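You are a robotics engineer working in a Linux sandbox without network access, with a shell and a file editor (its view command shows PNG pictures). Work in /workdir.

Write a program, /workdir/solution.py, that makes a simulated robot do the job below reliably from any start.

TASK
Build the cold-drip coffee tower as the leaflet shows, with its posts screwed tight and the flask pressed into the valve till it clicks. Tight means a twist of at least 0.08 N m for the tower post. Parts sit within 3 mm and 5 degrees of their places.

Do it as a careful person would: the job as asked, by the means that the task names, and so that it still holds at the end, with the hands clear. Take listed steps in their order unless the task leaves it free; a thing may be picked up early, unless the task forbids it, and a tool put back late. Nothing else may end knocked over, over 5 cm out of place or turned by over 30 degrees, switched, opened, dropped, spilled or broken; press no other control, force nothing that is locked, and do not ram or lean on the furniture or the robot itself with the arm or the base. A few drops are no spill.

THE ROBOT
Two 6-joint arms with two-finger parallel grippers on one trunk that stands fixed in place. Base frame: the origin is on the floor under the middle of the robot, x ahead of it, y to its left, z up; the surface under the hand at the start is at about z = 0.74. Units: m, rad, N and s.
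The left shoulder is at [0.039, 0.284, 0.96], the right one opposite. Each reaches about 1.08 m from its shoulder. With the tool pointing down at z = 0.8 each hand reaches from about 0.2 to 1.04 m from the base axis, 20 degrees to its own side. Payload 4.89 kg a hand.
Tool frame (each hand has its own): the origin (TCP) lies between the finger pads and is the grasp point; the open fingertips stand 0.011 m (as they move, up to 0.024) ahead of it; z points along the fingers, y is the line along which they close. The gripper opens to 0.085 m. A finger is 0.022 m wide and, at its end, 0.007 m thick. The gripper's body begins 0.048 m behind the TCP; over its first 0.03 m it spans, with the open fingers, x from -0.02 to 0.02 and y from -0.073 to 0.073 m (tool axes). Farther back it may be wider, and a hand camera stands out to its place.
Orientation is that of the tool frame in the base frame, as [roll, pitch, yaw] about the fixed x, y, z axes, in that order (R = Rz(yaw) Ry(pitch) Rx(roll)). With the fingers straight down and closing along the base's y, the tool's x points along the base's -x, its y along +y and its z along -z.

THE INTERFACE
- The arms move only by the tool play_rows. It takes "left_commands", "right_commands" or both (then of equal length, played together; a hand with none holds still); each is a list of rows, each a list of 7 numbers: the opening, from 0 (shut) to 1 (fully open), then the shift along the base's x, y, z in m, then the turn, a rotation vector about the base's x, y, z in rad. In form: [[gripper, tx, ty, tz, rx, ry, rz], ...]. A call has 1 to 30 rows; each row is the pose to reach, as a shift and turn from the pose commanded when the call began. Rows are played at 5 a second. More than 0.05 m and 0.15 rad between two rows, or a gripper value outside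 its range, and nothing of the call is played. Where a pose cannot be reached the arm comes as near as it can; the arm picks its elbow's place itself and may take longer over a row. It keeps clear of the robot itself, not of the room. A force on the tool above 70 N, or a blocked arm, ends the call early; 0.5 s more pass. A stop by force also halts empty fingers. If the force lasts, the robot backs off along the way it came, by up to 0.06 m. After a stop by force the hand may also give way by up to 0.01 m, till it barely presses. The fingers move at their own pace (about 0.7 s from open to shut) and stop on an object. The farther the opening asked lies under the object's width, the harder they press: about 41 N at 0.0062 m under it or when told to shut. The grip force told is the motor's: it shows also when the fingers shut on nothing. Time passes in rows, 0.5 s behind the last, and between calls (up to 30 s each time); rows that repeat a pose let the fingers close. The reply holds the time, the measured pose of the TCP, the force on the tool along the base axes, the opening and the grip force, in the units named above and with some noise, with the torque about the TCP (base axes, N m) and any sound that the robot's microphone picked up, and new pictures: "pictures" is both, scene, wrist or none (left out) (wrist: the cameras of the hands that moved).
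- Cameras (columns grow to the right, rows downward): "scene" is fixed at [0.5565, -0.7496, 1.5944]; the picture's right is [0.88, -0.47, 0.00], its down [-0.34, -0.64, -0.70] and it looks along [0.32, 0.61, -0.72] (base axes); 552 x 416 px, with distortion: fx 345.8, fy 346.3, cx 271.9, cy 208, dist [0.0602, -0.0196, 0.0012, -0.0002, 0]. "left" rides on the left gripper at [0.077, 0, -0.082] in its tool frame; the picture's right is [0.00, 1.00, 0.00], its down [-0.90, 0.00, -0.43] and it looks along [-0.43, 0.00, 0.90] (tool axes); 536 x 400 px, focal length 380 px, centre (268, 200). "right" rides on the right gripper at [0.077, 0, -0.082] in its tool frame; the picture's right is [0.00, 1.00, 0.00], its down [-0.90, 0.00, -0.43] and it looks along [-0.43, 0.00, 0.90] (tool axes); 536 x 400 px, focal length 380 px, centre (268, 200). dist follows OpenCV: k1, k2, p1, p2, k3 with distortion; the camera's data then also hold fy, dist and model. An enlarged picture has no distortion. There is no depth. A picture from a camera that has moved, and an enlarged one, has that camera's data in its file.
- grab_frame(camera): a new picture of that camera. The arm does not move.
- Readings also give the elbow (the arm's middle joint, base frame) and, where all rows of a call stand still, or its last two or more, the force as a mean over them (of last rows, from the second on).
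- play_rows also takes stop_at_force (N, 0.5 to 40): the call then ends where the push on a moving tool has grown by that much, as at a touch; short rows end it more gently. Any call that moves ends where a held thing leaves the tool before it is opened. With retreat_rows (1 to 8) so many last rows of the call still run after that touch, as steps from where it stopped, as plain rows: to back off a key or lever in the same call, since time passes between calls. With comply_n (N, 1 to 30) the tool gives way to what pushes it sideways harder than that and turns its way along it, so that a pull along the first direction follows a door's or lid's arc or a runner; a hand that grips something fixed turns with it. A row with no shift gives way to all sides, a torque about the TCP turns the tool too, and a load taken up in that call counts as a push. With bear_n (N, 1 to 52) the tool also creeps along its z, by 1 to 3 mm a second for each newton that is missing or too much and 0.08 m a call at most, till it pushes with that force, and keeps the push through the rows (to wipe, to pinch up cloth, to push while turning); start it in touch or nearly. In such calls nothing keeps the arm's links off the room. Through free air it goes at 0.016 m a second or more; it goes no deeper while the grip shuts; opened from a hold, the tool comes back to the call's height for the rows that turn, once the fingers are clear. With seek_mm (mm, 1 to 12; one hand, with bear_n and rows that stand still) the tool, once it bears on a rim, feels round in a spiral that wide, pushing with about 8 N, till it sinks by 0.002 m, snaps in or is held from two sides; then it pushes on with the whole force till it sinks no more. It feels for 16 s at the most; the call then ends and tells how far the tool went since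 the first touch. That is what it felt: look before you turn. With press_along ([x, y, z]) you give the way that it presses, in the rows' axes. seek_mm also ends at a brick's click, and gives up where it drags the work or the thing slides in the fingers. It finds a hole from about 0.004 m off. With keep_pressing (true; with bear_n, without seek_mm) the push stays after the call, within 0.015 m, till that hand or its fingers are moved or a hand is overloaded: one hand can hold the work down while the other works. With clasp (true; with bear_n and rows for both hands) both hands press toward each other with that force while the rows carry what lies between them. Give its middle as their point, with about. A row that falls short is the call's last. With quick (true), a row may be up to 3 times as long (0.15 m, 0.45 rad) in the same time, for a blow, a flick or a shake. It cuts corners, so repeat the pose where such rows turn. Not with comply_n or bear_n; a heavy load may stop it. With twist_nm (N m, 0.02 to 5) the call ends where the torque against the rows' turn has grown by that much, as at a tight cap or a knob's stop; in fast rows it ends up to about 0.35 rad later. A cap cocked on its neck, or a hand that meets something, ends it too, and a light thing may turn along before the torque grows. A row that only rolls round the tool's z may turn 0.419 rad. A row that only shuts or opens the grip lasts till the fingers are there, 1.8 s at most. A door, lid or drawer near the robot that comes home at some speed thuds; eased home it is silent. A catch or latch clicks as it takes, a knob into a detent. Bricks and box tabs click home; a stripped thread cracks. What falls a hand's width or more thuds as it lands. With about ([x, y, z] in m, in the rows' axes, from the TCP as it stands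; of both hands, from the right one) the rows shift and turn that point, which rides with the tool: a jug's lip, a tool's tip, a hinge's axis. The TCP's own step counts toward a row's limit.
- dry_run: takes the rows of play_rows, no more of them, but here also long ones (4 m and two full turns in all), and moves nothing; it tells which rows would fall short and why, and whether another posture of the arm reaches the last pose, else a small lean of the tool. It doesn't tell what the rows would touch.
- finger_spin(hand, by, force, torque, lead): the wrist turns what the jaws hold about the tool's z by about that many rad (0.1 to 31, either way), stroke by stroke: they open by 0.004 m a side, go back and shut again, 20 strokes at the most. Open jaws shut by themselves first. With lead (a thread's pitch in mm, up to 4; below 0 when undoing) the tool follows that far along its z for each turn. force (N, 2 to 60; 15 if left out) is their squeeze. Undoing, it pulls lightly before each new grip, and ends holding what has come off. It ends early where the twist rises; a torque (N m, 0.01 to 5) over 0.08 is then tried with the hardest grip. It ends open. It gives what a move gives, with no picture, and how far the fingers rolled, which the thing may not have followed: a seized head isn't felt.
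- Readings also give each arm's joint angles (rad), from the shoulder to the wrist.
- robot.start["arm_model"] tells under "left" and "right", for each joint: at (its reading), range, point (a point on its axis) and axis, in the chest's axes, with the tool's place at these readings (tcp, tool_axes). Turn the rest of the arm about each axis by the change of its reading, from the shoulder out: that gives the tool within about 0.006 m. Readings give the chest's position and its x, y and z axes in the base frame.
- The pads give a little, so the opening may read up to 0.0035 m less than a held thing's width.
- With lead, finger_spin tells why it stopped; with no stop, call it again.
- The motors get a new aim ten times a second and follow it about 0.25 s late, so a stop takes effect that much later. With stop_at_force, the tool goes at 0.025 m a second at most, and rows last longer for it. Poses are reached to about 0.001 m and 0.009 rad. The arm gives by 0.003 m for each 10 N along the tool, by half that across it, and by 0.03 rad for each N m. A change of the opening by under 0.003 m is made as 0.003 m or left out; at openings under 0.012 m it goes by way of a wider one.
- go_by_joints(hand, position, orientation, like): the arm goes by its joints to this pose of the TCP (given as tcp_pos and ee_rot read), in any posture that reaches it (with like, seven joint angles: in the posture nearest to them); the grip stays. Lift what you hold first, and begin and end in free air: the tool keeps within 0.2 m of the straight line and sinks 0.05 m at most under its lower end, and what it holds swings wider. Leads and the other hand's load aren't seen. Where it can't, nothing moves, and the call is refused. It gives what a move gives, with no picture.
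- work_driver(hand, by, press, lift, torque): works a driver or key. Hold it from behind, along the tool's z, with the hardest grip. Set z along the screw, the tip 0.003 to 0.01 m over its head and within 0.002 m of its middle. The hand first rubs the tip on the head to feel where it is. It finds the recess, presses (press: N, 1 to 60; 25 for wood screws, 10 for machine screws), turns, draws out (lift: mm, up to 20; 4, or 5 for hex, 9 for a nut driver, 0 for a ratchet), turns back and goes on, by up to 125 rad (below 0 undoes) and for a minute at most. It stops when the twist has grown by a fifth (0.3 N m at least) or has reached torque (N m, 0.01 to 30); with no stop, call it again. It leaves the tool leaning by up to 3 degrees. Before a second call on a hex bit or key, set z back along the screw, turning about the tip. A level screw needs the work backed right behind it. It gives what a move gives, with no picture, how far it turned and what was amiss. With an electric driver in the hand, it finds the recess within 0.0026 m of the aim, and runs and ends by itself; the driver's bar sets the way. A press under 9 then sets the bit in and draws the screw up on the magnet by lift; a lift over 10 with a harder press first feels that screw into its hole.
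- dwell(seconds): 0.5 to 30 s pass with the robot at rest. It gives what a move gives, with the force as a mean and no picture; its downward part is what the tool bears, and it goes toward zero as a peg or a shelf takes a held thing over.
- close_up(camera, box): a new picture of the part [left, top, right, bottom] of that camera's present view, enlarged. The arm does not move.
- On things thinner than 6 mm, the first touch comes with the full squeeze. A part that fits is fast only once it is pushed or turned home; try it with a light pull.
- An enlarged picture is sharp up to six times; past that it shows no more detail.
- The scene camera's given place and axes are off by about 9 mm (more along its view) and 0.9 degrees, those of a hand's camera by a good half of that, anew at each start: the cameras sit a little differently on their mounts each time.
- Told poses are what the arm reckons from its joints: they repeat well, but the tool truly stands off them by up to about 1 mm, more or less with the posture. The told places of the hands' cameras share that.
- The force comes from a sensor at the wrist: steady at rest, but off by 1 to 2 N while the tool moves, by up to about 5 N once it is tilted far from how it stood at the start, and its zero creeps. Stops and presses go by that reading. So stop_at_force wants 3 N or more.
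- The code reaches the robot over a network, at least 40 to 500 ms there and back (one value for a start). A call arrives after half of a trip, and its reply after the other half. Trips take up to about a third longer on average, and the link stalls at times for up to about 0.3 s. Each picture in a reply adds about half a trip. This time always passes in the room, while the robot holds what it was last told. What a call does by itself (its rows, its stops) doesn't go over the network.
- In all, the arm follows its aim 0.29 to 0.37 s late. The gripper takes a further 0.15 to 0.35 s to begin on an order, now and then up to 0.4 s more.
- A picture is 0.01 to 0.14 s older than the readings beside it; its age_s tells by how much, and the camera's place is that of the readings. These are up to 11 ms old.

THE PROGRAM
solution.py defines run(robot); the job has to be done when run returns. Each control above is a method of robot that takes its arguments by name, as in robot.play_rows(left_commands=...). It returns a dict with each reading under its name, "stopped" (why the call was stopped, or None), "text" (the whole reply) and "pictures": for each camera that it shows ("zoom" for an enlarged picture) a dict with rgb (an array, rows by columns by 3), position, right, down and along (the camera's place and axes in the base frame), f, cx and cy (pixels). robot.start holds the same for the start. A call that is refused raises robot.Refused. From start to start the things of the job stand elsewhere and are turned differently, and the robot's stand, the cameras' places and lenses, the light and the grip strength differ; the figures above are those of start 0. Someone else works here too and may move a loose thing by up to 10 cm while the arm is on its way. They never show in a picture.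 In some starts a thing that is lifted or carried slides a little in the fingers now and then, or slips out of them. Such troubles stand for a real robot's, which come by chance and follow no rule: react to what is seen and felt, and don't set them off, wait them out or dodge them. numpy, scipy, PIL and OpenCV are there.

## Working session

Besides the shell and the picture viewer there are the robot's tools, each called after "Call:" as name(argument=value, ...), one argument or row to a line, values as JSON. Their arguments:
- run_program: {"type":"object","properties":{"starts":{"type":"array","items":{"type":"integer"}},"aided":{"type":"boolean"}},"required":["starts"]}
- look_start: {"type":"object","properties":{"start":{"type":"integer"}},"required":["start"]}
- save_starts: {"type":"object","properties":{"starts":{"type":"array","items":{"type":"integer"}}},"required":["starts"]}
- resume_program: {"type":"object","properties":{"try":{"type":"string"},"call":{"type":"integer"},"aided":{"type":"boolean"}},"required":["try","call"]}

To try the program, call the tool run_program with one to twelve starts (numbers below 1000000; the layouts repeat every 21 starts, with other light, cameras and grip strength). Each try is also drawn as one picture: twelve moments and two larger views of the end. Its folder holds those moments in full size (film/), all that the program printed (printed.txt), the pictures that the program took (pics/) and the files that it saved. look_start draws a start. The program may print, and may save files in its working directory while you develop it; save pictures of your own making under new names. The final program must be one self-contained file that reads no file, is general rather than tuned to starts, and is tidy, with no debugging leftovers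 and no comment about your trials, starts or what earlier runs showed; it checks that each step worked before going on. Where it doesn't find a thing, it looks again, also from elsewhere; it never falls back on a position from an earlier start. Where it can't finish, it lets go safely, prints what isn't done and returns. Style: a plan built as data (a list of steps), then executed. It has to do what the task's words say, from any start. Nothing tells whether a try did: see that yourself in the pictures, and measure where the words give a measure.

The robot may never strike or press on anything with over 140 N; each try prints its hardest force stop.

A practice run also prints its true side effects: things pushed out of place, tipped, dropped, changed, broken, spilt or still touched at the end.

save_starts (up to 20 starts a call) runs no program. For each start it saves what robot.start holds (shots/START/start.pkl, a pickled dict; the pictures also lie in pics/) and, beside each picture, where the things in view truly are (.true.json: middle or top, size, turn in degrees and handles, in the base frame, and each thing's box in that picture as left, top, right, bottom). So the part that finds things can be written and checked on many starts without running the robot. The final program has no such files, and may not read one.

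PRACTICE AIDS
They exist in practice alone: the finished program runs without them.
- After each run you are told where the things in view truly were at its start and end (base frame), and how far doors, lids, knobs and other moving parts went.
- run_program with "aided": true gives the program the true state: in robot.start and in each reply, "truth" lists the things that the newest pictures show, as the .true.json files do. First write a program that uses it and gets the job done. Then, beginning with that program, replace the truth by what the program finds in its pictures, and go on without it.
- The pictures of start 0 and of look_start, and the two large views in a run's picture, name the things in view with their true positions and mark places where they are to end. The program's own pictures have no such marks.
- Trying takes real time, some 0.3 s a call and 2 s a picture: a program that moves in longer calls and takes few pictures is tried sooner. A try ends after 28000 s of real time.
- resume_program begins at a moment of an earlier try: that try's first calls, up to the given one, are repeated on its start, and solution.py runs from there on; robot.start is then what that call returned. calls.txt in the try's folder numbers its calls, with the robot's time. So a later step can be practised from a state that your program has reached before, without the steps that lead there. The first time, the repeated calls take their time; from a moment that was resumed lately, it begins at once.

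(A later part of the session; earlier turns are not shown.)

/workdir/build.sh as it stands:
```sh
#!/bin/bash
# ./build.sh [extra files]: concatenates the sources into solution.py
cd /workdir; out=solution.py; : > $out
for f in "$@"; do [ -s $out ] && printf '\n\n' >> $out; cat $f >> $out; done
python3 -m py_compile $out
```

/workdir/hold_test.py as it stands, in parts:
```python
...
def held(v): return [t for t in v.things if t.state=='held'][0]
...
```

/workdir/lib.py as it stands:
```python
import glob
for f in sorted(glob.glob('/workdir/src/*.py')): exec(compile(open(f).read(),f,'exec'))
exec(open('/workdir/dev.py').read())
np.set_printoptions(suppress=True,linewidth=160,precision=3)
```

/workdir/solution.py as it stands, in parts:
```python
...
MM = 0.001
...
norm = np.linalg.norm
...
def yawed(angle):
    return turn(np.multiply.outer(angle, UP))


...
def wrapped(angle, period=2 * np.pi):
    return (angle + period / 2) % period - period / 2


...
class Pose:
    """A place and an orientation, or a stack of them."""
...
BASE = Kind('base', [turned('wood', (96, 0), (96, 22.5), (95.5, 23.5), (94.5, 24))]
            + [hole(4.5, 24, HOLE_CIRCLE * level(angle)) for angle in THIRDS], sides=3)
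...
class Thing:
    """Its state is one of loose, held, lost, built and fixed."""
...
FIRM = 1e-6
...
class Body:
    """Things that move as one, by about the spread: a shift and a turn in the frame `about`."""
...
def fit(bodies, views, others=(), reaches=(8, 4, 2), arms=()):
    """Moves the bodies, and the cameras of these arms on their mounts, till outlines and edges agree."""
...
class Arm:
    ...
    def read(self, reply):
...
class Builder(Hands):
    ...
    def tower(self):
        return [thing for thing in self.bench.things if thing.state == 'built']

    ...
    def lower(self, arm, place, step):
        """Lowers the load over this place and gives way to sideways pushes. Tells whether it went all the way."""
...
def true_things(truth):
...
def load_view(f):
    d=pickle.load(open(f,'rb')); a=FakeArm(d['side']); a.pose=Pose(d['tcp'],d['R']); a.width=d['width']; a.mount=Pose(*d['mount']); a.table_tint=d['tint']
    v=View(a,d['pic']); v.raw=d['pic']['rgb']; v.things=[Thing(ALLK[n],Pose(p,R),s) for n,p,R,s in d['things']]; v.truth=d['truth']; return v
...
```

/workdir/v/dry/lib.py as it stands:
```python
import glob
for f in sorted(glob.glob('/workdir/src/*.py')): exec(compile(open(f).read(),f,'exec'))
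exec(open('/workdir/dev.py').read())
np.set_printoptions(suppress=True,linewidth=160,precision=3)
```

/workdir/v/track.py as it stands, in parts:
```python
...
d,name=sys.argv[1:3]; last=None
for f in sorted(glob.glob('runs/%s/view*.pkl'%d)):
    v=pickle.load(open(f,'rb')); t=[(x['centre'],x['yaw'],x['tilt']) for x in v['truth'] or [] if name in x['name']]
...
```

```bash
cd /workdir; rm -f tweak.py; ls -la --time-style=full-iso runs/030_start38/{solution.py,state11*,view052.pkl,log.txt,film.png} | cut -c30-
export OMP_NUM_THREADS=1; cat > v/st.py <<'E'
exec(open('lib.py').read())
def true_tower(v,prev):
    T=true_things(v.truth); b=[t for t in T if t.kind is BASE]; return b[0] if b else prev
for d in sys.argv[1:]:
    res=[]; tb=None
    for f in sorted(glob.glob('runs/%s/view*.pkl'%d)):
        v=load_view(f); tb=true_tower(v,tb); held=[t for t in v.things if t.state=='held']; tower=[t for t in v.things if t.state=='built']
        if not held or not tower or norm((held[0].pose.p-tb.pose.p)[:2])>0.1 or held[0].pose.p[2]<0.765: continue
        base=[t for t in tower if t.kind is BASE][0]; others=[t for t in v.things if t not in tower and t.state!='lost']
        fix=Pose(tb.pose.p*[1,1,0],yawed(wrapped(tb.pose.yaw-base.pose.yaw,2*np.pi/3)))@Pose(-base.pose.p*[1,1,0]); out=[]
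        for name,stages in (('free',(([.01,FIRM],(12,6)),([.01,.1],(3,2)))),('damp',(([.0004,.004],(4,2)),))):
            G=[Thing(t.kind,fix@t.pose) for t in tower]; gb=G[tower.index(base)]; p0=gb.pose
            for (s,y),reaches in stages: body=fit([Body(G,[s,s,FIRM,FIRM,FIRM,y],Pose(gb.pose.p))],[v],others,reaches)
            out.append('%s %4.1f %4.1f s%.2f n%3d'%(name,norm(gb.pose.p-p0.p)/MM,np.degrees(wrapped(gb.pose.yaw-p0.yaw)),body.support,body.marks))
        if len(sys.argv)<4 or float(out[0].split()[1])>2 or abs(float(out[0].split()[2]))>1.2: print(d[4:],f[-7:-4],held[0].kind.name[:5],*out,sep=' | ')
E
python3 v/st.py 029_start15 029_start10 029_start18 029_start22 029_start16 | cut -c1-110
```

```text
021 1970-01-01 00:00:00.000000000 +0000 runs/030_start38/film.png
513 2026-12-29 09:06:01.667601569 +0000 runs/030_start38/log.txt
492 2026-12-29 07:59:13.174184503 +0000 runs/030_start38/solution.py
109 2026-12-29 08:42:11.341799446 +0000 runs/030_start38/state11_233.pkl
738 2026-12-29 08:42:48.932387691 +0000 runs/030_start38/view052.pklTraceback (most recent call last):
  File "/workdir/v/st.py", line 4, in <module>
    for d in sys.argv[1:]:
             ^^^
NameError: name 'sys' is not defined. Did you forget to import 'sys'?
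```

```bash
cd /workdir; export OMP_NUM_THREADS=1; sed -i '1s/^/import sys; /' v/st.py; python3 v/st.py 029_start15 029_start10 029_start18 029_start22 029_start16 029_start19 029_start13| cut -c1-110
```

```text
start15 | 042 | post | free  7.6 -1.8 s0.84 n 25 | damp  0.2  0.0 s0.77 n 26
start15 | 043 | post | free  4.2 -3.8 s0.93 n 74 | damp  0.2 -0.0 s0.86 n 74
start15 | 044 | post | free  3.7 -3.1 s0.94 n121 | damp  0.4 -0.1 s0.94 n122
start15 | 045 | post | free  3.9 -3.4 s0.93 n124 | damp  0.3 -0.1 s0.94 n127
start15 | 061 | post | free  1.4  1.3 s0.95 n108 | damp  0.2  0.1 s0.95 n107
start15 | 062 | post | free  2.2  2.7 s0.99 n 78 | damp  0.4  0.1 s0.99 n 68
start15 | 063 | post | free  2.5  3.0 s1.00 n 82 | damp  0.4  0.1 s1.00 n 81
start15 | 064 | post | free  2.4  2.9 s0.99 n 79 | damp  0.5  0.1 s1.00 n 79
start10 | 101 | small | free  1.1 -1.5 s0.55 n 56 | damp  0.5 -0.1 s0.50 n 58
start19 | 100 | flask | free  0.8 -1.7 s0.12 n 26 | damp  0.1 -0.0 s0.11 n 27
start13 | 029 | post | free  2.2 -0.2 s1.00 n 80 | damp  1.5 -0.0 s1.00 n 80
```

```bash
cd /workdir; ls; wc -l src/*; cat mk.sh; df -h . | tail -1; nproc
```

```text
__pycache__
base_lib.py
build.sh
col.py
dev.py
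dry.py
dry_fall.py
ds.py
ed.py
exp1.py
exp2.py
exp3.py
exp4.py
find_test.py
fixL0.npy
hold_test.py
k.py
kin.py
leaf_test.py
lib.py
mk.sh
mont.py
pics
plan_test.py
prof.py
runs
shots
solution.py
src
start0
stats.py
survey_test.py
t.py
tools_list.py
v
vis0.py
   110 src/a_geometry.py
   222 src/b_robot_shape.py
   173 src/c_parts.py
   411 src/d_vision.py
   109 src/e_arm.py
   143 src/f_bench.py
   171 src/g_grips.py
   248 src/h_hands.py
   451 src/i_build.py
    50 src/j_plan.py
  2088 total
#!/bin/bash
# ./mk.sh [state.pkl] : dev build (with optional resume state).  ./mk.sh final : tidy build
cd /workdir
if [ "$1" = final ]; then ./build.sh src/*.py; sed -i '/# DEV$/d' solution.py; python3 -m py_compile solution.py; exit; fi
: > v/resume.py
[ -n "$1" ] && python3 -c "import base64,sys;print('RESUME=%r'%base64.b64encode(open('$1','rb').read()).decode())" > v/resume.py
[ -f tweak.py ] && cat tweak.py >> v/resume.py
./build.sh src/*.py dev.py v/resume.py
/dev/vda        252G  4.2G   77G   6% /
2
```

```bash
cd /workdir; cat src/a* src/b*
```

```text
"""Builds the cold-drip coffee tower of the leaflet with two arms and their hand cameras."""
import heapq
from collections import Counter
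from contextlib import suppress
from dataclasses import dataclass, field, replace
from functools import cache, cached_property
from itertools import chain, islice, product

import cv2
import numpy as np
from scipy.ndimage import gaussian_filter1d, map_coordinates
from scipy.optimize import least_squares
from scipy.spatial.transform import Rotation, Slerp

# ---------------------------------------------------------------- frames

MM = 0.001
TABLE = 0.74
UP = np.array([0.0, 0.0, 1.0])
FINGERS_DOWN = np.diag([-1.0, 1.0, -1.0])
norm = np.linalg.norm


class Trouble(Exception):
    """A step did not go as planned."""


def turn(vector):
    return Rotation.from_rotvec(vector).as_matrix()


def turn_of(matrix):
    return Rotation.from_matrix(matrix).as_rotvec()


def yawed(angle):
    return turn(np.multiply.outer(angle, UP))


def pitched(angle):
    return turn(np.multiply.outer(angle, [0.0, -1.0, 0.0]))


def level(angle):
    return np.array([np.cos(angle), np.sin(angle), 0.0])


def bearing(vector):
    return np.arctan2(vector[1], vector[0])


def wrapped(angle, period=2 * np.pi):
    return (angle + period / 2) % period - period / 2


def combinations(*ranges):
    return [grid.ravel() for grid in np.meshgrid(*ranges)]


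def swing(start, end):
    """The smallest rotation that takes one unit vector to another."""
    axis = np.cross(start, end)
    if norm(axis) < 1e-9:
        return np.eye(3) if start @ end > 0 else turn([np.pi, 0, 0])
    return turn(axis / norm(axis) * np.arctan2(norm(axis), start @ end))


@dataclass
class Pose:
    """A place and an orientation, or a stack of them."""
    p: np.ndarray
    R: np.ndarray = field(default_factory=lambda: np.eye(3))

    def __matmul__(self, other):
        return Pose(self.p + np.einsum('...ij,...j->...i', self.R, other.p), self.R @ other.R)

    def __getitem__(self, index):
        return Pose(self.p[index], self.R[index])

    def inverse(self):
        back = np.swapaxes(self.R, -1, -2)
        return Pose(-np.einsum('...ij,...j->...i', back, self.p), back)

    def shifted(self, by):
        return Pose(self.p + by, self.R)

    def spun(self, angles):
        """Turned about its own z."""
        return self @ Pose(np.zeros(np.shape(angles) + (3,)), yawed(angles))

    def place(self, points):
        return np.asarray(points) @ np.swapaxes(self.R, -1, -2) + (self.p if self.p.ndim == 1 else self.p[:, None])

    @property
    def axis(self):
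        return self.R[..., 2]

    @property
    def yaw(self):
        return bearing(self.R[:, 0])

    @property
    def tilt(self):
        return np.arccos(np.clip(self.R[2, 2], -1, 1))


def stacked(poses):
    return Pose(np.array([pose.p for pose in poses]), np.array([pose.R for pose in poses]))


# ---------------------------------------------------------------- the robot's shape and reach

SIDES = {'left': 1.0, 'right': -1.0}
SHOULDER = np.array([0.06, -0.42, 0.96])
UPPER_ARM, FOREARM, WRIST_ASIDE, WRIST_LINK, TOOL_LENGTH = 0.425, 0.392, 0.134, 0.100, 0.242
JOINT_LOW = np.array([-2.5, -1.2, 0.30, -0.9, 0.50, -2.88])
JOINT_HIGH = np.array([2.5, 1.8, 2.62, 4.6, 2.64, 2.88])
FULL_OPENING = 0.085
CAMERA = Pose(np.array([0.077, 0.0, -0.082]), pitched(np.arcsin(0.43)) @ yawed(np.pi / 2))
LINK_RADII = np.array([0.058] * 4 + [0.066] + [0.041] * 7)


def shoulder(side):
    return SHOULDER * [1, -SIDES[side], 1]


def posture(side, tools):
    """Joint angles (nan where out of reach) and the middles of the spheres that make up the links."""
    mirror = np.array([1.0, -SIDES[side], 1.0])
    R = tools.R * np.outer(mirror, mirror)
    z = R[:, :, 2]
    wrist = tools.p * mirror - TOOL_LENGTH * z - SHOULDER
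    with np.errstate(invalid='ignore'):
        pan = np.arctan2(wrist[:, 1], wrist[:, 0]) - np.arcsin(WRIST_ASIDE / np.hypot(wrist[:, 0], wrist[:, 1]))
        ahead = np.stack([np.cos(pan), np.sin(pan), 0 * pan], 1)
        aside = np.cross(UP, ahead)
        pitch = np.arctan2((z * ahead).sum(1), -z[:, 2])
        link = np.cos(pitch)[:, None] * ahead + np.sin(pitch)[:, None] * UP
        knuckle = wrist - WRIST_LINK * link
        out, high = (knuckle * ahead).sum(1), knuckle[:, 2]
        bend = np.arccos((out ** 2 + high ** 2 - UPPER_ARM ** 2 - FOREARM ** 2) / (2 * UPPER_ARM * FOREARM))
        lean = np.arctan2(out, high) - np.arctan2(FOREARM * np.sin(bend), UPPER_ARM + FOREARM * np.cos(bend))
        joints = np.stack([pan, lean, bend, lean + bend + pitch, np.arccos(np.clip((z * aside).sum(1), -1, 1)),
                           np.arctan2((link * R[:, :, 1]).sum(1), -(link * R[:, :, 0]).sum(1))], 1)
    elbow = UPPER_ARM * (np.sin(lean)[:, None] * ahead + np.cos(lean)[:, None] * UP) + 0.007 * aside
    end = knuckle - 0.127 * aside
    middles = [end + share * (elbow - end) for share in (0.12, 0.26, 0.42, 0.6)]
    middles += [end + offset * aside for offset in (0, 0.035, 0.07)]
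    middles += [knuckle + offset * link for offset in (-0.025, 0.015, 0.055)] + [wrist, wrist - 0.025 * z]
    return joints, (np.stack(middles, 1) + SHOULDER) * mirror


def joint_slack(joints):
    return np.nan_to_num(np.minimum(joints - JOINT_LOW, JOINT_HIGH - joints).min(1), nan=-1.0)


def fingertip(opening):
    """How far the fingertips stand ahead of the tool's origin."""
    return np.sqrt(0.05715 ** 2 - (opening / 2 - 0.0057) ** 2) - 0.0327


def hand_spheres(opening, closing=0.0):
    """Rows of x, y, z and radius in the tool's frame, with the fingers as long as they get in closing by so much."""
    half, tip = opening / 2 / MM, fingertip(opening - closing) / MM
    spheres = [(0, 0, z, 39) for z in (-135, -160, -190, -215)]
    spheres += [(0, y, z, 18) for y, z in ((0, -66), (-24, -88), (24, -88))]
    spheres += [(28 * np.cos(a), 28 * np.sin(a), -114, 10) for a in np.arange(0.4, 6.3, 0.785)]
    spheres += [(-46, y, z, 10) for y in (-10, 10) for z in (-92, -115)]
    spheres += [(80, 0, -103, 20), (55, 0, -116, 8)]
    for sign in (-1, 1):
        spheres += [(x, sign * (half + 3.5), tip - 3.5, 3.8) for x in (-7.5, 7.5)]
        spheres += [(x, sign * (half + 7), tip - back, 7) for x in (-4, 4) for back in (14, 30)]
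        spheres += [(x, sign * (half + 10), tip - 46, 9) for x in (-8, 8)]
        low, high = np.array([half + 28, tip - 52]), np.array([58 + half / 7, -68 - half / 2.2])
        for y, z in (low, (low + high) / 2, high):
            spheres += [(x, sign * y, z, 8) for x in (-7, 7)]
    return np.array(spheres, float) * MM


def depth_outside(points, drums, far=0.1):
    """Distance of points from the nearest of some cylinders (rows of middle, axis, radius and half length), up to far."""
    flat = np.ascontiguousarray(points.reshape(-1, 3).T, np.float32)
    aside = drums[:, :3] - drums[:, :3].clip(flat.min(1, initial=9), flat.max(1, initial=-9))
    near = drums[norm(aside, axis=1) < far + norm(drums[:, 6:], axis=1)]
    middles, axes, radii, half_lengths = np.split(np.float32(near), [3, 6, 7], 1)
    along = axes @ flat - (middles * axes).sum(1, keepdims=True)
    squared = -2 * middles @ flat + (flat ** 2).sum(0) + (middles ** 2).sum(1, keepdims=True)
    out, over = np.sqrt(np.abs(squared - along ** 2)) - radii, np.abs(along) - half_lengths
    depth = np.sqrt(np.maximum(out, 0) ** 2 + np.maximum(over, 0) ** 2) + np.minimum(np.maximum(out, over), 0)
    return depth.min(0, initial=far).reshape(points.shape[:-1])


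@dataclass
class Space:
    """What an arm has to keep clear of, and the spheres that ride with its tool."""
    side: str
    drums: np.ndarray
    spheres: np.ndarray

    def clearance(self, tools):
        """The smallest gap at each of the poses; -1 where the arm can't take the pose."""
        joints, links = posture(self.side, tools)
        gaps = np.full(len(joints), -1.0)
        radii = np.r_[self.spheres[:, 3], LINK_RADII]
        usable = np.flatnonzero(joint_slack(joints) > 0)
        for part in np.array_split(usable, len(usable) // 40 + 1):
            hand = tools[part].place(self.spheres[:, :3])
            depth = np.hstack([np.minimum(depth_outside(points, self.drums), points[..., 2] - TABLE)
                               for points in (hand, links[part])])
            own = norm(hand[:, :, None] - links[part, None, :5], axis=-1) - self.spheres[:, 3:] - LINK_RADII[:5]
            gaps[part] = np.minimum((depth - radii).min(1), own.min((1, 2)))
        return gaps


# ---------------------------------------------------------------- routes

ROOMY = 0.025


def straight(start, end, step=0.01):
    count = int(max(norm(end.p - start.p) / step, norm(turn_of(end.R @ start.R.T)) / 0.1)) + 2
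    share = np.linspace(0, 1, count)[:, None]
    return Pose(start.p + share * (end.p - start.p), turn(share * turn_of(end.R @ start.R.T)) @ start.R)


def turnings(side, ends, loaded):
    """Pairs of turns that together take the tool from one end to the other. A load stays upright if it can."""
    change, joints = ends.R[1] @ ends.R[0].T, posture(side, ends)[0]
    natural = SIDES[side] * np.nan_to_num(np.diff(joints[:, 5] - joints[:, 0])[0])

    def twists(rotation, axis):
        angles = turn_of(rotation) @ axis + 2 * np.pi * np.arange(-1, 2)
        return np.outer(sorted(angles, key=lambda angle: abs(angle - natural)), axis)

    lean, swivel = turn_of(swing(change.T @ UP, UP)), turn_of(swing(*ends.axis))
    upright = [(lean, twist) for twist in twists(change @ turn(-lean), UP)]
    rolling = twists(turn(-swivel) @ change, -ends.axis[0])[0], swivel
    if not loaded:
        return [rolling, upright[0]]
    return [upright[0], rolling, upright[1]] if norm(lean) > 1 else upright[:1]


def find_route(space, start, goal, risk=None):
    """A clear chain of tool poses. With a load, the risk tells how much each place counts for a metre of the way."""
    ends = stacked([start, goal])
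    for turns in turnings(space.side, ends, bool(risk)):
        route = Roadmap(space, ends, turns).route(risk)
        if route:
            return route
    raise Trouble('no clear way for the %s arm' % space.side)


class Roadmap:
    """Ways between two tool poses. A state is the tool's place and the share of the turns that is done."""

    def __init__(self, space, ends, turns):
        self.space, self.ends, self.turns = space, ends, turns
        self.scale = np.array([1, 1, 1, 0.08 * norm(turns, axis=1).sum()])
        self.end_gaps, self.room = space.clearance(ends), ROOMY

    def poses(self, states):
        first, second = (turn(states[:, 3:] * whole) for whole in self.turns)
        return Pose(states[:, :3], second @ first @ self.ends.R[0])

    def is_clear(self, states):
        need = np.full(len(states), self.room)
        for end, gap in zip(self.ends.p, self.end_gaps):
            need = np.minimum(need, max(gap - 0.002, -0.004) + 0.2 * norm(states[:, :3] - end, axis=1))
        return self.space.clearance(self.poses(states)) >= need

    def between(self, a, b):
        count = int(max(norm(b[:3] - a[:3]) / 0.012, abs(b[3] - a[3]) * self.scale[3] / 0.008)) + 1
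        return np.linspace(a, b, count + 1)[1:]

    def is_open(self, a, b):
        return self.is_clear(self.between(a, b)).all()

    def waypoints(self, spread, random):
        """States above the two ends and the line between them, and all around."""
        low, high = self.ends.p.min(0), self.ends.p.max(0)
        line = [[*place[:2], low[2] + rise, share] for place in np.linspace(*self.ends.p, 6) for share in (0, 0.5, 1)
                for rise in (0, 0.04, 0.1, 0.2, high[2] - low[2] + 0.03, high[2] - low[2] + 0.15)]
        cloud = random.uniform([*(low - spread), -0.2], [*(high + spread), 1.2], (250, 4))
        cloud[:, 2:] = cloud[:, 2:].clip([low[2], 0], [np.inf, 1])
        states = np.vstack([line, cloud[(cloud[:, 0] > 0.42) & (cloud[:, 0] < max(0.95, high[0]))]])
        return states[self.is_clear(states)][:200]

    def way_through(self, states, risk, longest):
        """The states along the cheapest way from the first to the second by links up to that long, if there is one."""
        weights = risk(states[:, :3]) if risk else np.ones(len(states))
        lengths = norm((states[:, None] - states) * self.scale, axis=-1)
        costs = np.where(lengths < longest, lengths * (weights[:, None] + weights) / 2 + 0.02, np.inf)
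        way = cheapest_chain(costs, lambda i, j: self.is_open(states[i], states[j]))
        return [states[0], *chain(*(self.between(states[i], states[j]) for i, j in zip(way, way[1:])))] if way else []

    def route(self, risk):
        """Finds a way by short links, and then cuts its corners."""
        ends, random = np.c_[self.ends.p, [0, 1]], np.random.default_rng(0)
        if not risk and self.is_open(*ends):
            return self.poses(np.vstack([ends[0], self.between(*ends)]))
        for spread, self.room in ((0.08, ROOMY), (0.2, ROOMY), (0.1, 0.012), (0.3, 0.007)):
            way = self.way_through(np.vstack([ends, self.waypoints(spread, random)]), risk, 0.25)
            if way:
                return self.poses(np.array(self.way_through(np.vstack([ends, *way[3:-3:3]]), risk, np.inf) or way))
        return None


def cheapest_chain(costs, is_open, budget=1200):
    """A* from node 0 to node 1 over all links, which are only checked when they are needed."""
    to_go = costs[:, 1] * (np.arange(len(costs)) != 1)
    for _ in range(8):
        to_go = (costs + to_go).min(1).clip(None, to_go)
    queue, came_from = [(0.0, 0.0, 0, None)], {}
    while queue and budget:
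        _, so_far, node, before = heapq.heappop(queue)
        if node in came_from:
            continue
        if before is not None:
            budget -= 1
            if not is_open(before, node):
                continue
        came_from[node] = before
        if node == 1:
            way = [1]
            while way[0]:
                way.insert(0, came_from[way[0]])
            return way
        for other in set(np.flatnonzero(costs[node] + to_go < np.inf)) - set(came_from):
            total = so_far + costs[node, other]
            heapq.heappush(queue, (total + 1.2 * to_go[other], total, other, node))
    return None
```

```bash
cd /workdir; cat src/c* src/e*
```

```text
# ---------------------------------------------------------------- the parts (measures in mm, z up from the lowest point)

HOLE_CIRCLE = 74
THIRDS = np.arange(3) * 2 * np.pi / 3


@dataclass
class Solid:
    """A convex piece of a part. The drums are the cylinders that stand for it as an obstacle."""
    colour: str
    points: np.ndarray
    drums: list


def ring(radius, z, at=(0, 0), count=48):
    angles = np.arange(count) * 2 * np.pi / count
    radius *= 1 + np.pi ** 2 / 3 / count ** 2
    return np.c_[at[0] + radius * np.cos(angles), at[1] + radius * np.sin(angles), np.full(count, z)] * MM


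def turned(colour, *profile):
    """A solid of revolution from pairs of radius and height."""
    radii, heights = np.array(profile, float).T * MM
    levels = np.linspace(heights[0], heights[-1], 2 + int(np.ptp(radii) / 0.006))
    drums = [[0, 0, (low + high) / 2, *UP, np.interp(np.linspace(low, high), heights, radii).max(), (high - low) / 2]
             for low, high in zip(levels, levels[1:])]
    return Solid(colour, np.vstack([ring(*pair) for pair in profile]), drums)


def rod(radius, low, high):
    return [(radius, z) for z in np.linspace(low, high, 8)]


def bulb(radius):
    return [(radius * np.sin(angle), 64.3 - radius * np.cos(angle)) for angle in np.linspace(0.28, 2.2, 12)]


def vessel(outer, inner, top):
    """Glass, which shows its colour only within its inner wall, and a neck in a sleeve."""
    return [turned(None, *outer), replace(turned('glass', *inner), drums=[]),
            turned('tan', (24.5, top - 18.8), (24.5, top - 4)), turned(None, (24, top - 4), (24, top))]


def hole(radius, z, at=(0, 0)):
    return Solid('hole', ring(radius, z, at, 24), [])


def box(length, width, height):
    corners = [(x, y, z) for x in (-length / 2, length / 2) for y in (-width / 2, width / 2) for z in (0, height)]
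    drums = [[x * MM, y * MM, height / 2 * MM, *UP, 0.023, height / 2 * MM]
             for x in np.linspace(18 - length / 2, length / 2 - 18, round(length / 35)) for y in (-17, 17)]
    return Solid('pine', np.array(corners) * MM, drums)


def easel(half_length=215, height=300, lean=0.45):
    """A sheet that leans back along x from its lower edge."""
    face = [(lean * z - 4, y, z) for y in np.linspace(-half_length, half_length, 12) for z in np.linspace(0, height, 8)]
    drums = [[(50 + lean * z) * MM, 0, z * MM, 0, 1, 0, 0.045, (half_length + 10) * MM] for z in range(10, height, 45)]
    return Solid('white', np.array(face + [(170, y, 0) for y in (-half_length, half_length)]) * MM, drums)


def holder(hub_radius, half_width=13.8, height=15):
    points = np.vstack([ring(half_width, z, (x, 0), 32) for x in (20, 47, HOLE_CIRCLE) for z in (0, height)])
    return [turned('wood', (hub_radius, 0), (hub_radius, height))] + [
        Solid('wood', points @ yawed(angle).T,
              [[*(level(angle) * out + UP * height / 2) * MM, *UP, 0.0145, height / 2 * MM] for out in (40, 57, 74)])
        for angle in THIRDS]


def spread_out(points, spacing):
    """As few of the points as leave no gap wider than the spacing."""
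    chosen, gaps = [], np.ones(len(points))
    while gaps.max() > spacing:
        chosen.append(points[gaps.argmax()])
        gaps = np.minimum(gaps, norm(points - chosen[-1], axis=1))
    return np.array(chosen)


@dataclass
class Zone:
    """Where the jaws can take a part: its width there, the fingertips' lowest height and the way out from its axis."""
    width: float
    floor: float
    out: float = 0


class Kind:
    """A kind of part. It is round, or looks the same from a number of sides."""

    def __init__(self, name, solids, *zones, sides=0, leans=()):
        self.name, self.solids, self.zones, self.sides, self.leans = name, solids, zones, sides, leans
        self.points = np.vstack([solid.points for solid in solids])
        self.drums = np.array([drum for solid in solids for drum in solid.drums])
        self.height, self.radius = self.points[:, 2].max(), norm(self.points[:, :2], axis=1).max()
        self.skin = spread_out(self.points, min(0.02, self.height / 2 + self.radius / 8))
        self.middle = np.array([0, 0, self.height / 2])
        self.probes = {solid.colour: self.inner_points(solid.colour) for solid in solids if solid.colour not in (None, 'step')}

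    def inner_points(self, colour):
        inner = []
        for points in [solid.points for solid in self.solids if solid.colour == colour]:
            shrunk = (points - points.mean(0)) * np.clip(1 - 0.01 / (np.ptp(points, axis=0) + 1e-6), 0.2, 1)
            inner += [points.mean(0) + shrunk, points.mean(0) + shrunk / 2]
        extent = np.sort(np.ptp(np.vstack(inner), axis=0))
        return spread_out(np.vstack(inner), min(extent[2] / 6, extent[1] + 0.001))

    def resting(self, tilt):
        """Its pose on the table, leaning by that much."""
        return Pose((TABLE - (self.points @ pitched(tilt)[2]).min()) * UP, pitched(tilt))

    @cached_property
    def stances(self):
        """The poses in which it may come to rest."""
        if self.sides or self.leans:
            return [self.resting(tilt) for tilt in self.leans or [0]]
        profile = np.c_[norm(self.points[:, :2], axis=1), self.points[:, 2]]
        hull = cv2.convexHull(np.vstack([profile, profile * [-1, 1]]).round(4).astype(np.float32))[:, 0]
        sides = np.roll(hull, -1, 0) - hull
        return [self.resting(np.arctan2(abs(up), out)) for out, up in sides if up >= 0 and np.hypot(out, up) > 0.014]


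BASE = Kind('base', [turned('wood', (96, 0), (96, 22.5), (95.5, 23.5), (94.5, 24))]
            + [hole(4.5, 24, HOLE_CIRCLE * level(angle)) for angle in THIRDS], sides=3)
POST = Kind('post', [turned(None, (4, 0), (4, 7.5)), turned('black', *rod(9, 7.5, 134.5)),
                     turned('black', *rod(6.5, 134.5, 269), (5.5, 270)), turned('black', (4, 270), (4, 295.5), (2.7, 297)),
                     Solid('step', ring(9, 134.5), []), Solid('step', ring(6.5, 269), [])],
            Zone(13, 240), Zone(18, 105), Zone(18, 70), Zone(13, 150), leans=[np.pi / 2])
CARAFE = Kind('carafe', vessel([(37, 0), (37, 38), (24, 80.5)], [(34, 4), (34, 38), (21, 80.5)], 100), Zone(49, 82))
FUNNEL = Kind('funnel', [turned('white', (20.3, 0), (20.3, 7)), turned('white', (27, 7), (27, 21), (26, 22))], Zone(54, 4))
LARGE_HOLDER = Kind('large holder', holder(36.7), Zone(27.6, 2, 48), sides=3)
SMALL_HOLDER = Kind('small holder', holder(28.6), Zone(27.6, 2, 42), sides=3)
CUP = Kind('cup', [turned(None, (20, 0), (20, 18)), turned('grounds', (24.8, 21), (24.8, 74)),
                   turned('glass', (28, 18), (28, 98))], Zone(56, 74))
SPREADER = Kind('spreader', [turned('steel', (24, 0), (24, 3)), turned('steel', (6, 3), (6, 43), (5, 44))], Zone(12, 26))
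FINIAL = Kind('finial', [turned('brass', (9, 0), (9, 18.5), (8.5, 20.7), (7.2, 22.3), (4.5, 23.2))], Zone(18, 4))
VALVE = Kind('valve', [turned('brass', (11.5, 0), (11.5, 24)), turned('brass', (19, 24), (19, 51.2), (18.2, 52))],
             Zone(38, 28))
FLASK = Kind('flask', [turned('red', (10.7, 0), (11.8, 1.5), (11.8, 21)),
                       *vessel(bulb(42.5) + [(24, 104.5)], bulb(39.1) + [(21, 104)], 125)],
             Zone(49, 105), leans=np.radians([65, 83, 101]).tolist())
LID = Kind('lid', [turned('wood', (20.3, 0), (20.3, 8)), turned('wood', (26, 8), (26, 17.3), (25.1, 19.2), (23, 20))],
           Zone(52, 3))
RACK = Kind('rack', [box(170, 70, 40)], sides=2)
RACK_PLACES = np.array([(x, 0, 6) for x in (-55, 0, 55)]) * MM
FULL_RACK = Kind('rack of posts', RACK.solids + [Solid(solid.colour, solid.points + place, [])
                                                 for place in RACK_PLACES for solid in POST.solids], sides=2)
BLOCK = Kind('block', [box(70, 70, 24), hole(12.5, 24)], sides=4)
LEAFLET = Kind('leaflet', [easel()])


@dataclass(eq=False)
class Thing:
    """Its state is one of loose, held, lost, built and fixed."""
    kind: Kind
    pose: Pose
    state: str = 'loose'

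    @property
    def middle(self):
        return self.pose.place(self.kind.middle)

    def drums(self):
        drums = self.kind.drums
        return np.c_[self.pose.place(drums[:, :3]), drums[:, 3:6] @ self.pose.R.T, drums[:, 6:]]

    def settled(self, stances):
        """Its pose in the stance that it is nearest to, and how far its skin would move to get there."""
        options, skin = [], self.kind.skin
        for stance in stances:
            R = swing(self.pose.axis, yawed(bearing(-self.pose.axis)) @ stance.axis) @ self.pose.R
            pose = Pose(np.r_[self.middle[:2], stance.place(self.kind.middle)[2]] - R @ self.kind.middle, R)
            options.append((pose, norm(pose.place(skin) - self.pose.place(skin), axis=1).max()))
        return min(options, key=lambda option: option[1])
# ---------------------------------------------------------------- one arm

GIVE = 0.0003


class Slipped(Trouble):
    """The held part has left the fingers."""


class Arm:
    def __init__(self, robot, side):
        self.robot, self.side = robot, side
        self.mount, self.table_tint, self.sounds = CAMERA, None, ''
        self.load = self.grip = self.hold = self.imprint = self.origin = self.way_out = None
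        self.read(robot.start)
        self.opening = min(self.width, FULL_OPENING)

    def read(self, reply):
        def reading(name):
            return np.array(reply['%s_%s' % (self.side, name)], float)
        self.reply, self.sounds = reply, self.sounds + (reply.get('heard') or '')
        self.pose = Pose(reading('tcp_pos'), Rotation.from_euler('xyz', reading('ee_rot')).as_matrix())
        self.aim, self.width = self.pose, float(reading('gripper_width'))
        self.force, self.torque = reading('ft_force'), reading('ft_torque')
        if self.load:
            self.load.pose = self.pose @ self.hold

    def call(self, control, **arguments):
        try:
            self.read(getattr(self.robot, control)(**arguments))
        except self.robot.Refused as refusal:
            raise Trouble('%s was refused: %s' % (control, refusal))
        trace(self, control, arguments)  # DEV
        stop = self.reply['stopped']
        if self.load and ('left the tool' in (stop or '') or self.width < self.opening + 0.002):
            raise Slipped('the %s slipped out of the fingers' % self.load.kind.name)
        return stop

    def rows(self, steps, **options):
        """Plays rows of shift and turn from the pose last aimed at, and tells why they were stopped, if they were."""
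        rows, aim = np.c_[np.full(len(steps), self.opening / FULL_OPENING), steps], self.aim
        stop = self.call('play_rows', **{self.side + '_commands': rows.tolist()}, **options)
        if any('out of reach' in key for key in self.reply):
            raise Trouble('the %s arm fell short' % self.side)
        if not stop and 'bear_n' not in options:
            aim = Pose(aim.p + rows[-1, 1:4], turn(rows[-1, 4:]) @ aim.R)
            self.aim = aim if norm(aim.p - self.pose.p) < 0.002 + GIVE * norm(self.force) else self.pose
            note('off', (self.pose.p - aim.p) / MM, turn_of(self.pose.R @ aim.R.T) / MM)  # DEV
        return stop

    def play(self, poses, **options):
        """Takes the tool through the poses, one a row."""
        while len(poses.p):
            steps = np.c_[poses.p - self.aim.p, turn_of(poses.R @ self.aim.R.T)][:30]
            count = np.r_[norm(steps[:, 3:], axis=1) < 2.3, False].argmin()
            stop = self.rows(steps[:count], **options)
            if stop:
                return stop
            poses = poses[count:]
        return None

    def follow(self, path, strides):
        """Runs along a dense path by at most the given stride a row, easing in and out."""
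        turns = norm(turn_of(path.R[1:] @ np.swapaxes(path.R[:-1], 1, 2)), axis=1)
        due = np.r_[0, np.cumsum(np.maximum(norm(np.diff(path.p, axis=0), axis=1) / strides, turns / 0.115) + 1e-6)]
        times = np.r_[0, np.linspace(0, due[-1], int(due[-1]) + 2), due[-1]]
        times = np.minimum((times[1:-1] + times[2:]) / 2, due[-1])
        places = np.stack([np.interp(times, due, along) for along in path.p.T], 1)
        stop = self.play(Pose(places, Slerp(due, Rotation.from_matrix(path.R))(times).as_matrix()))
        if stop:
            raise Trouble('the %s arm was stopped: %s' % (self.side, stop))

    def shift(self, goal, stride=0.015):
        self.follow(straight(self.aim, goal), stride)

    def holding_at(self, pose):
        """The tool's pose that puts the load in this pose, or in one that is only turned about the load's axis."""
        return alike(self.load, pose) @ self.hold.inverse()

    def nudge(self, by):
        """A small shift, after which the force is read at rest."""
        self.rows([[*by, 0, 0, 0]] * 3)
        self.force = np.array(self.reply.get(self.side + '_mean force', self.force))

    def wiggle(self, size, rise):
        """Shifts the load to and fro and turns it about its axis, less and less, so that what holds it lines up."""
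        phases = np.arange(1, 25) * np.pi / 4
        sizes, axis = size * np.minimum(1, np.linspace(2, 0, 24)), self.load.pose.p
        shifts = sizes[:, None] * np.c_[np.sin(phases), np.sin(phases * 2 / 3), 0 * phases] + rise * UP
        self.play(Pose(axis + shifts, yawed(sizes / (HOLE_CIRCLE * MM) * np.sin(phases * 4 / 3))) @ self.aim.shifted(-axis))

    def feel(self, goal, force=5.0, stride=0.005):
        """Goes straight towards the goal till the tool meets that force, and tells whether it did."""
        return bool(self.play(straight(self.aim, goal, stride)[1:], stop_at_force=force))

    def set_opening(self, opening):
        self.opening = float(np.clip(opening, 0, FULL_OPENING))
        self.rows(np.zeros((2, 6)))

    def look(self):
        self.rows(np.zeros((1, 6)), pictures='wrist')
        remember(self)  # DEV
        return View(self, self.reply['pictures'][self.side])


def alike(thing, pose):
    """The pose, turned about its axis as near to the thing's own as the part's shape allows."""
    spin = Pose(pose.p, pose.R.T @ swing(thing.pose.axis, pose.axis) @ thing.pose.R).yaw
    return pose.spun(spin - wrapped(spin, 2 * np.pi / thing.kind.sides) if thing.kind.sides else spin)
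```

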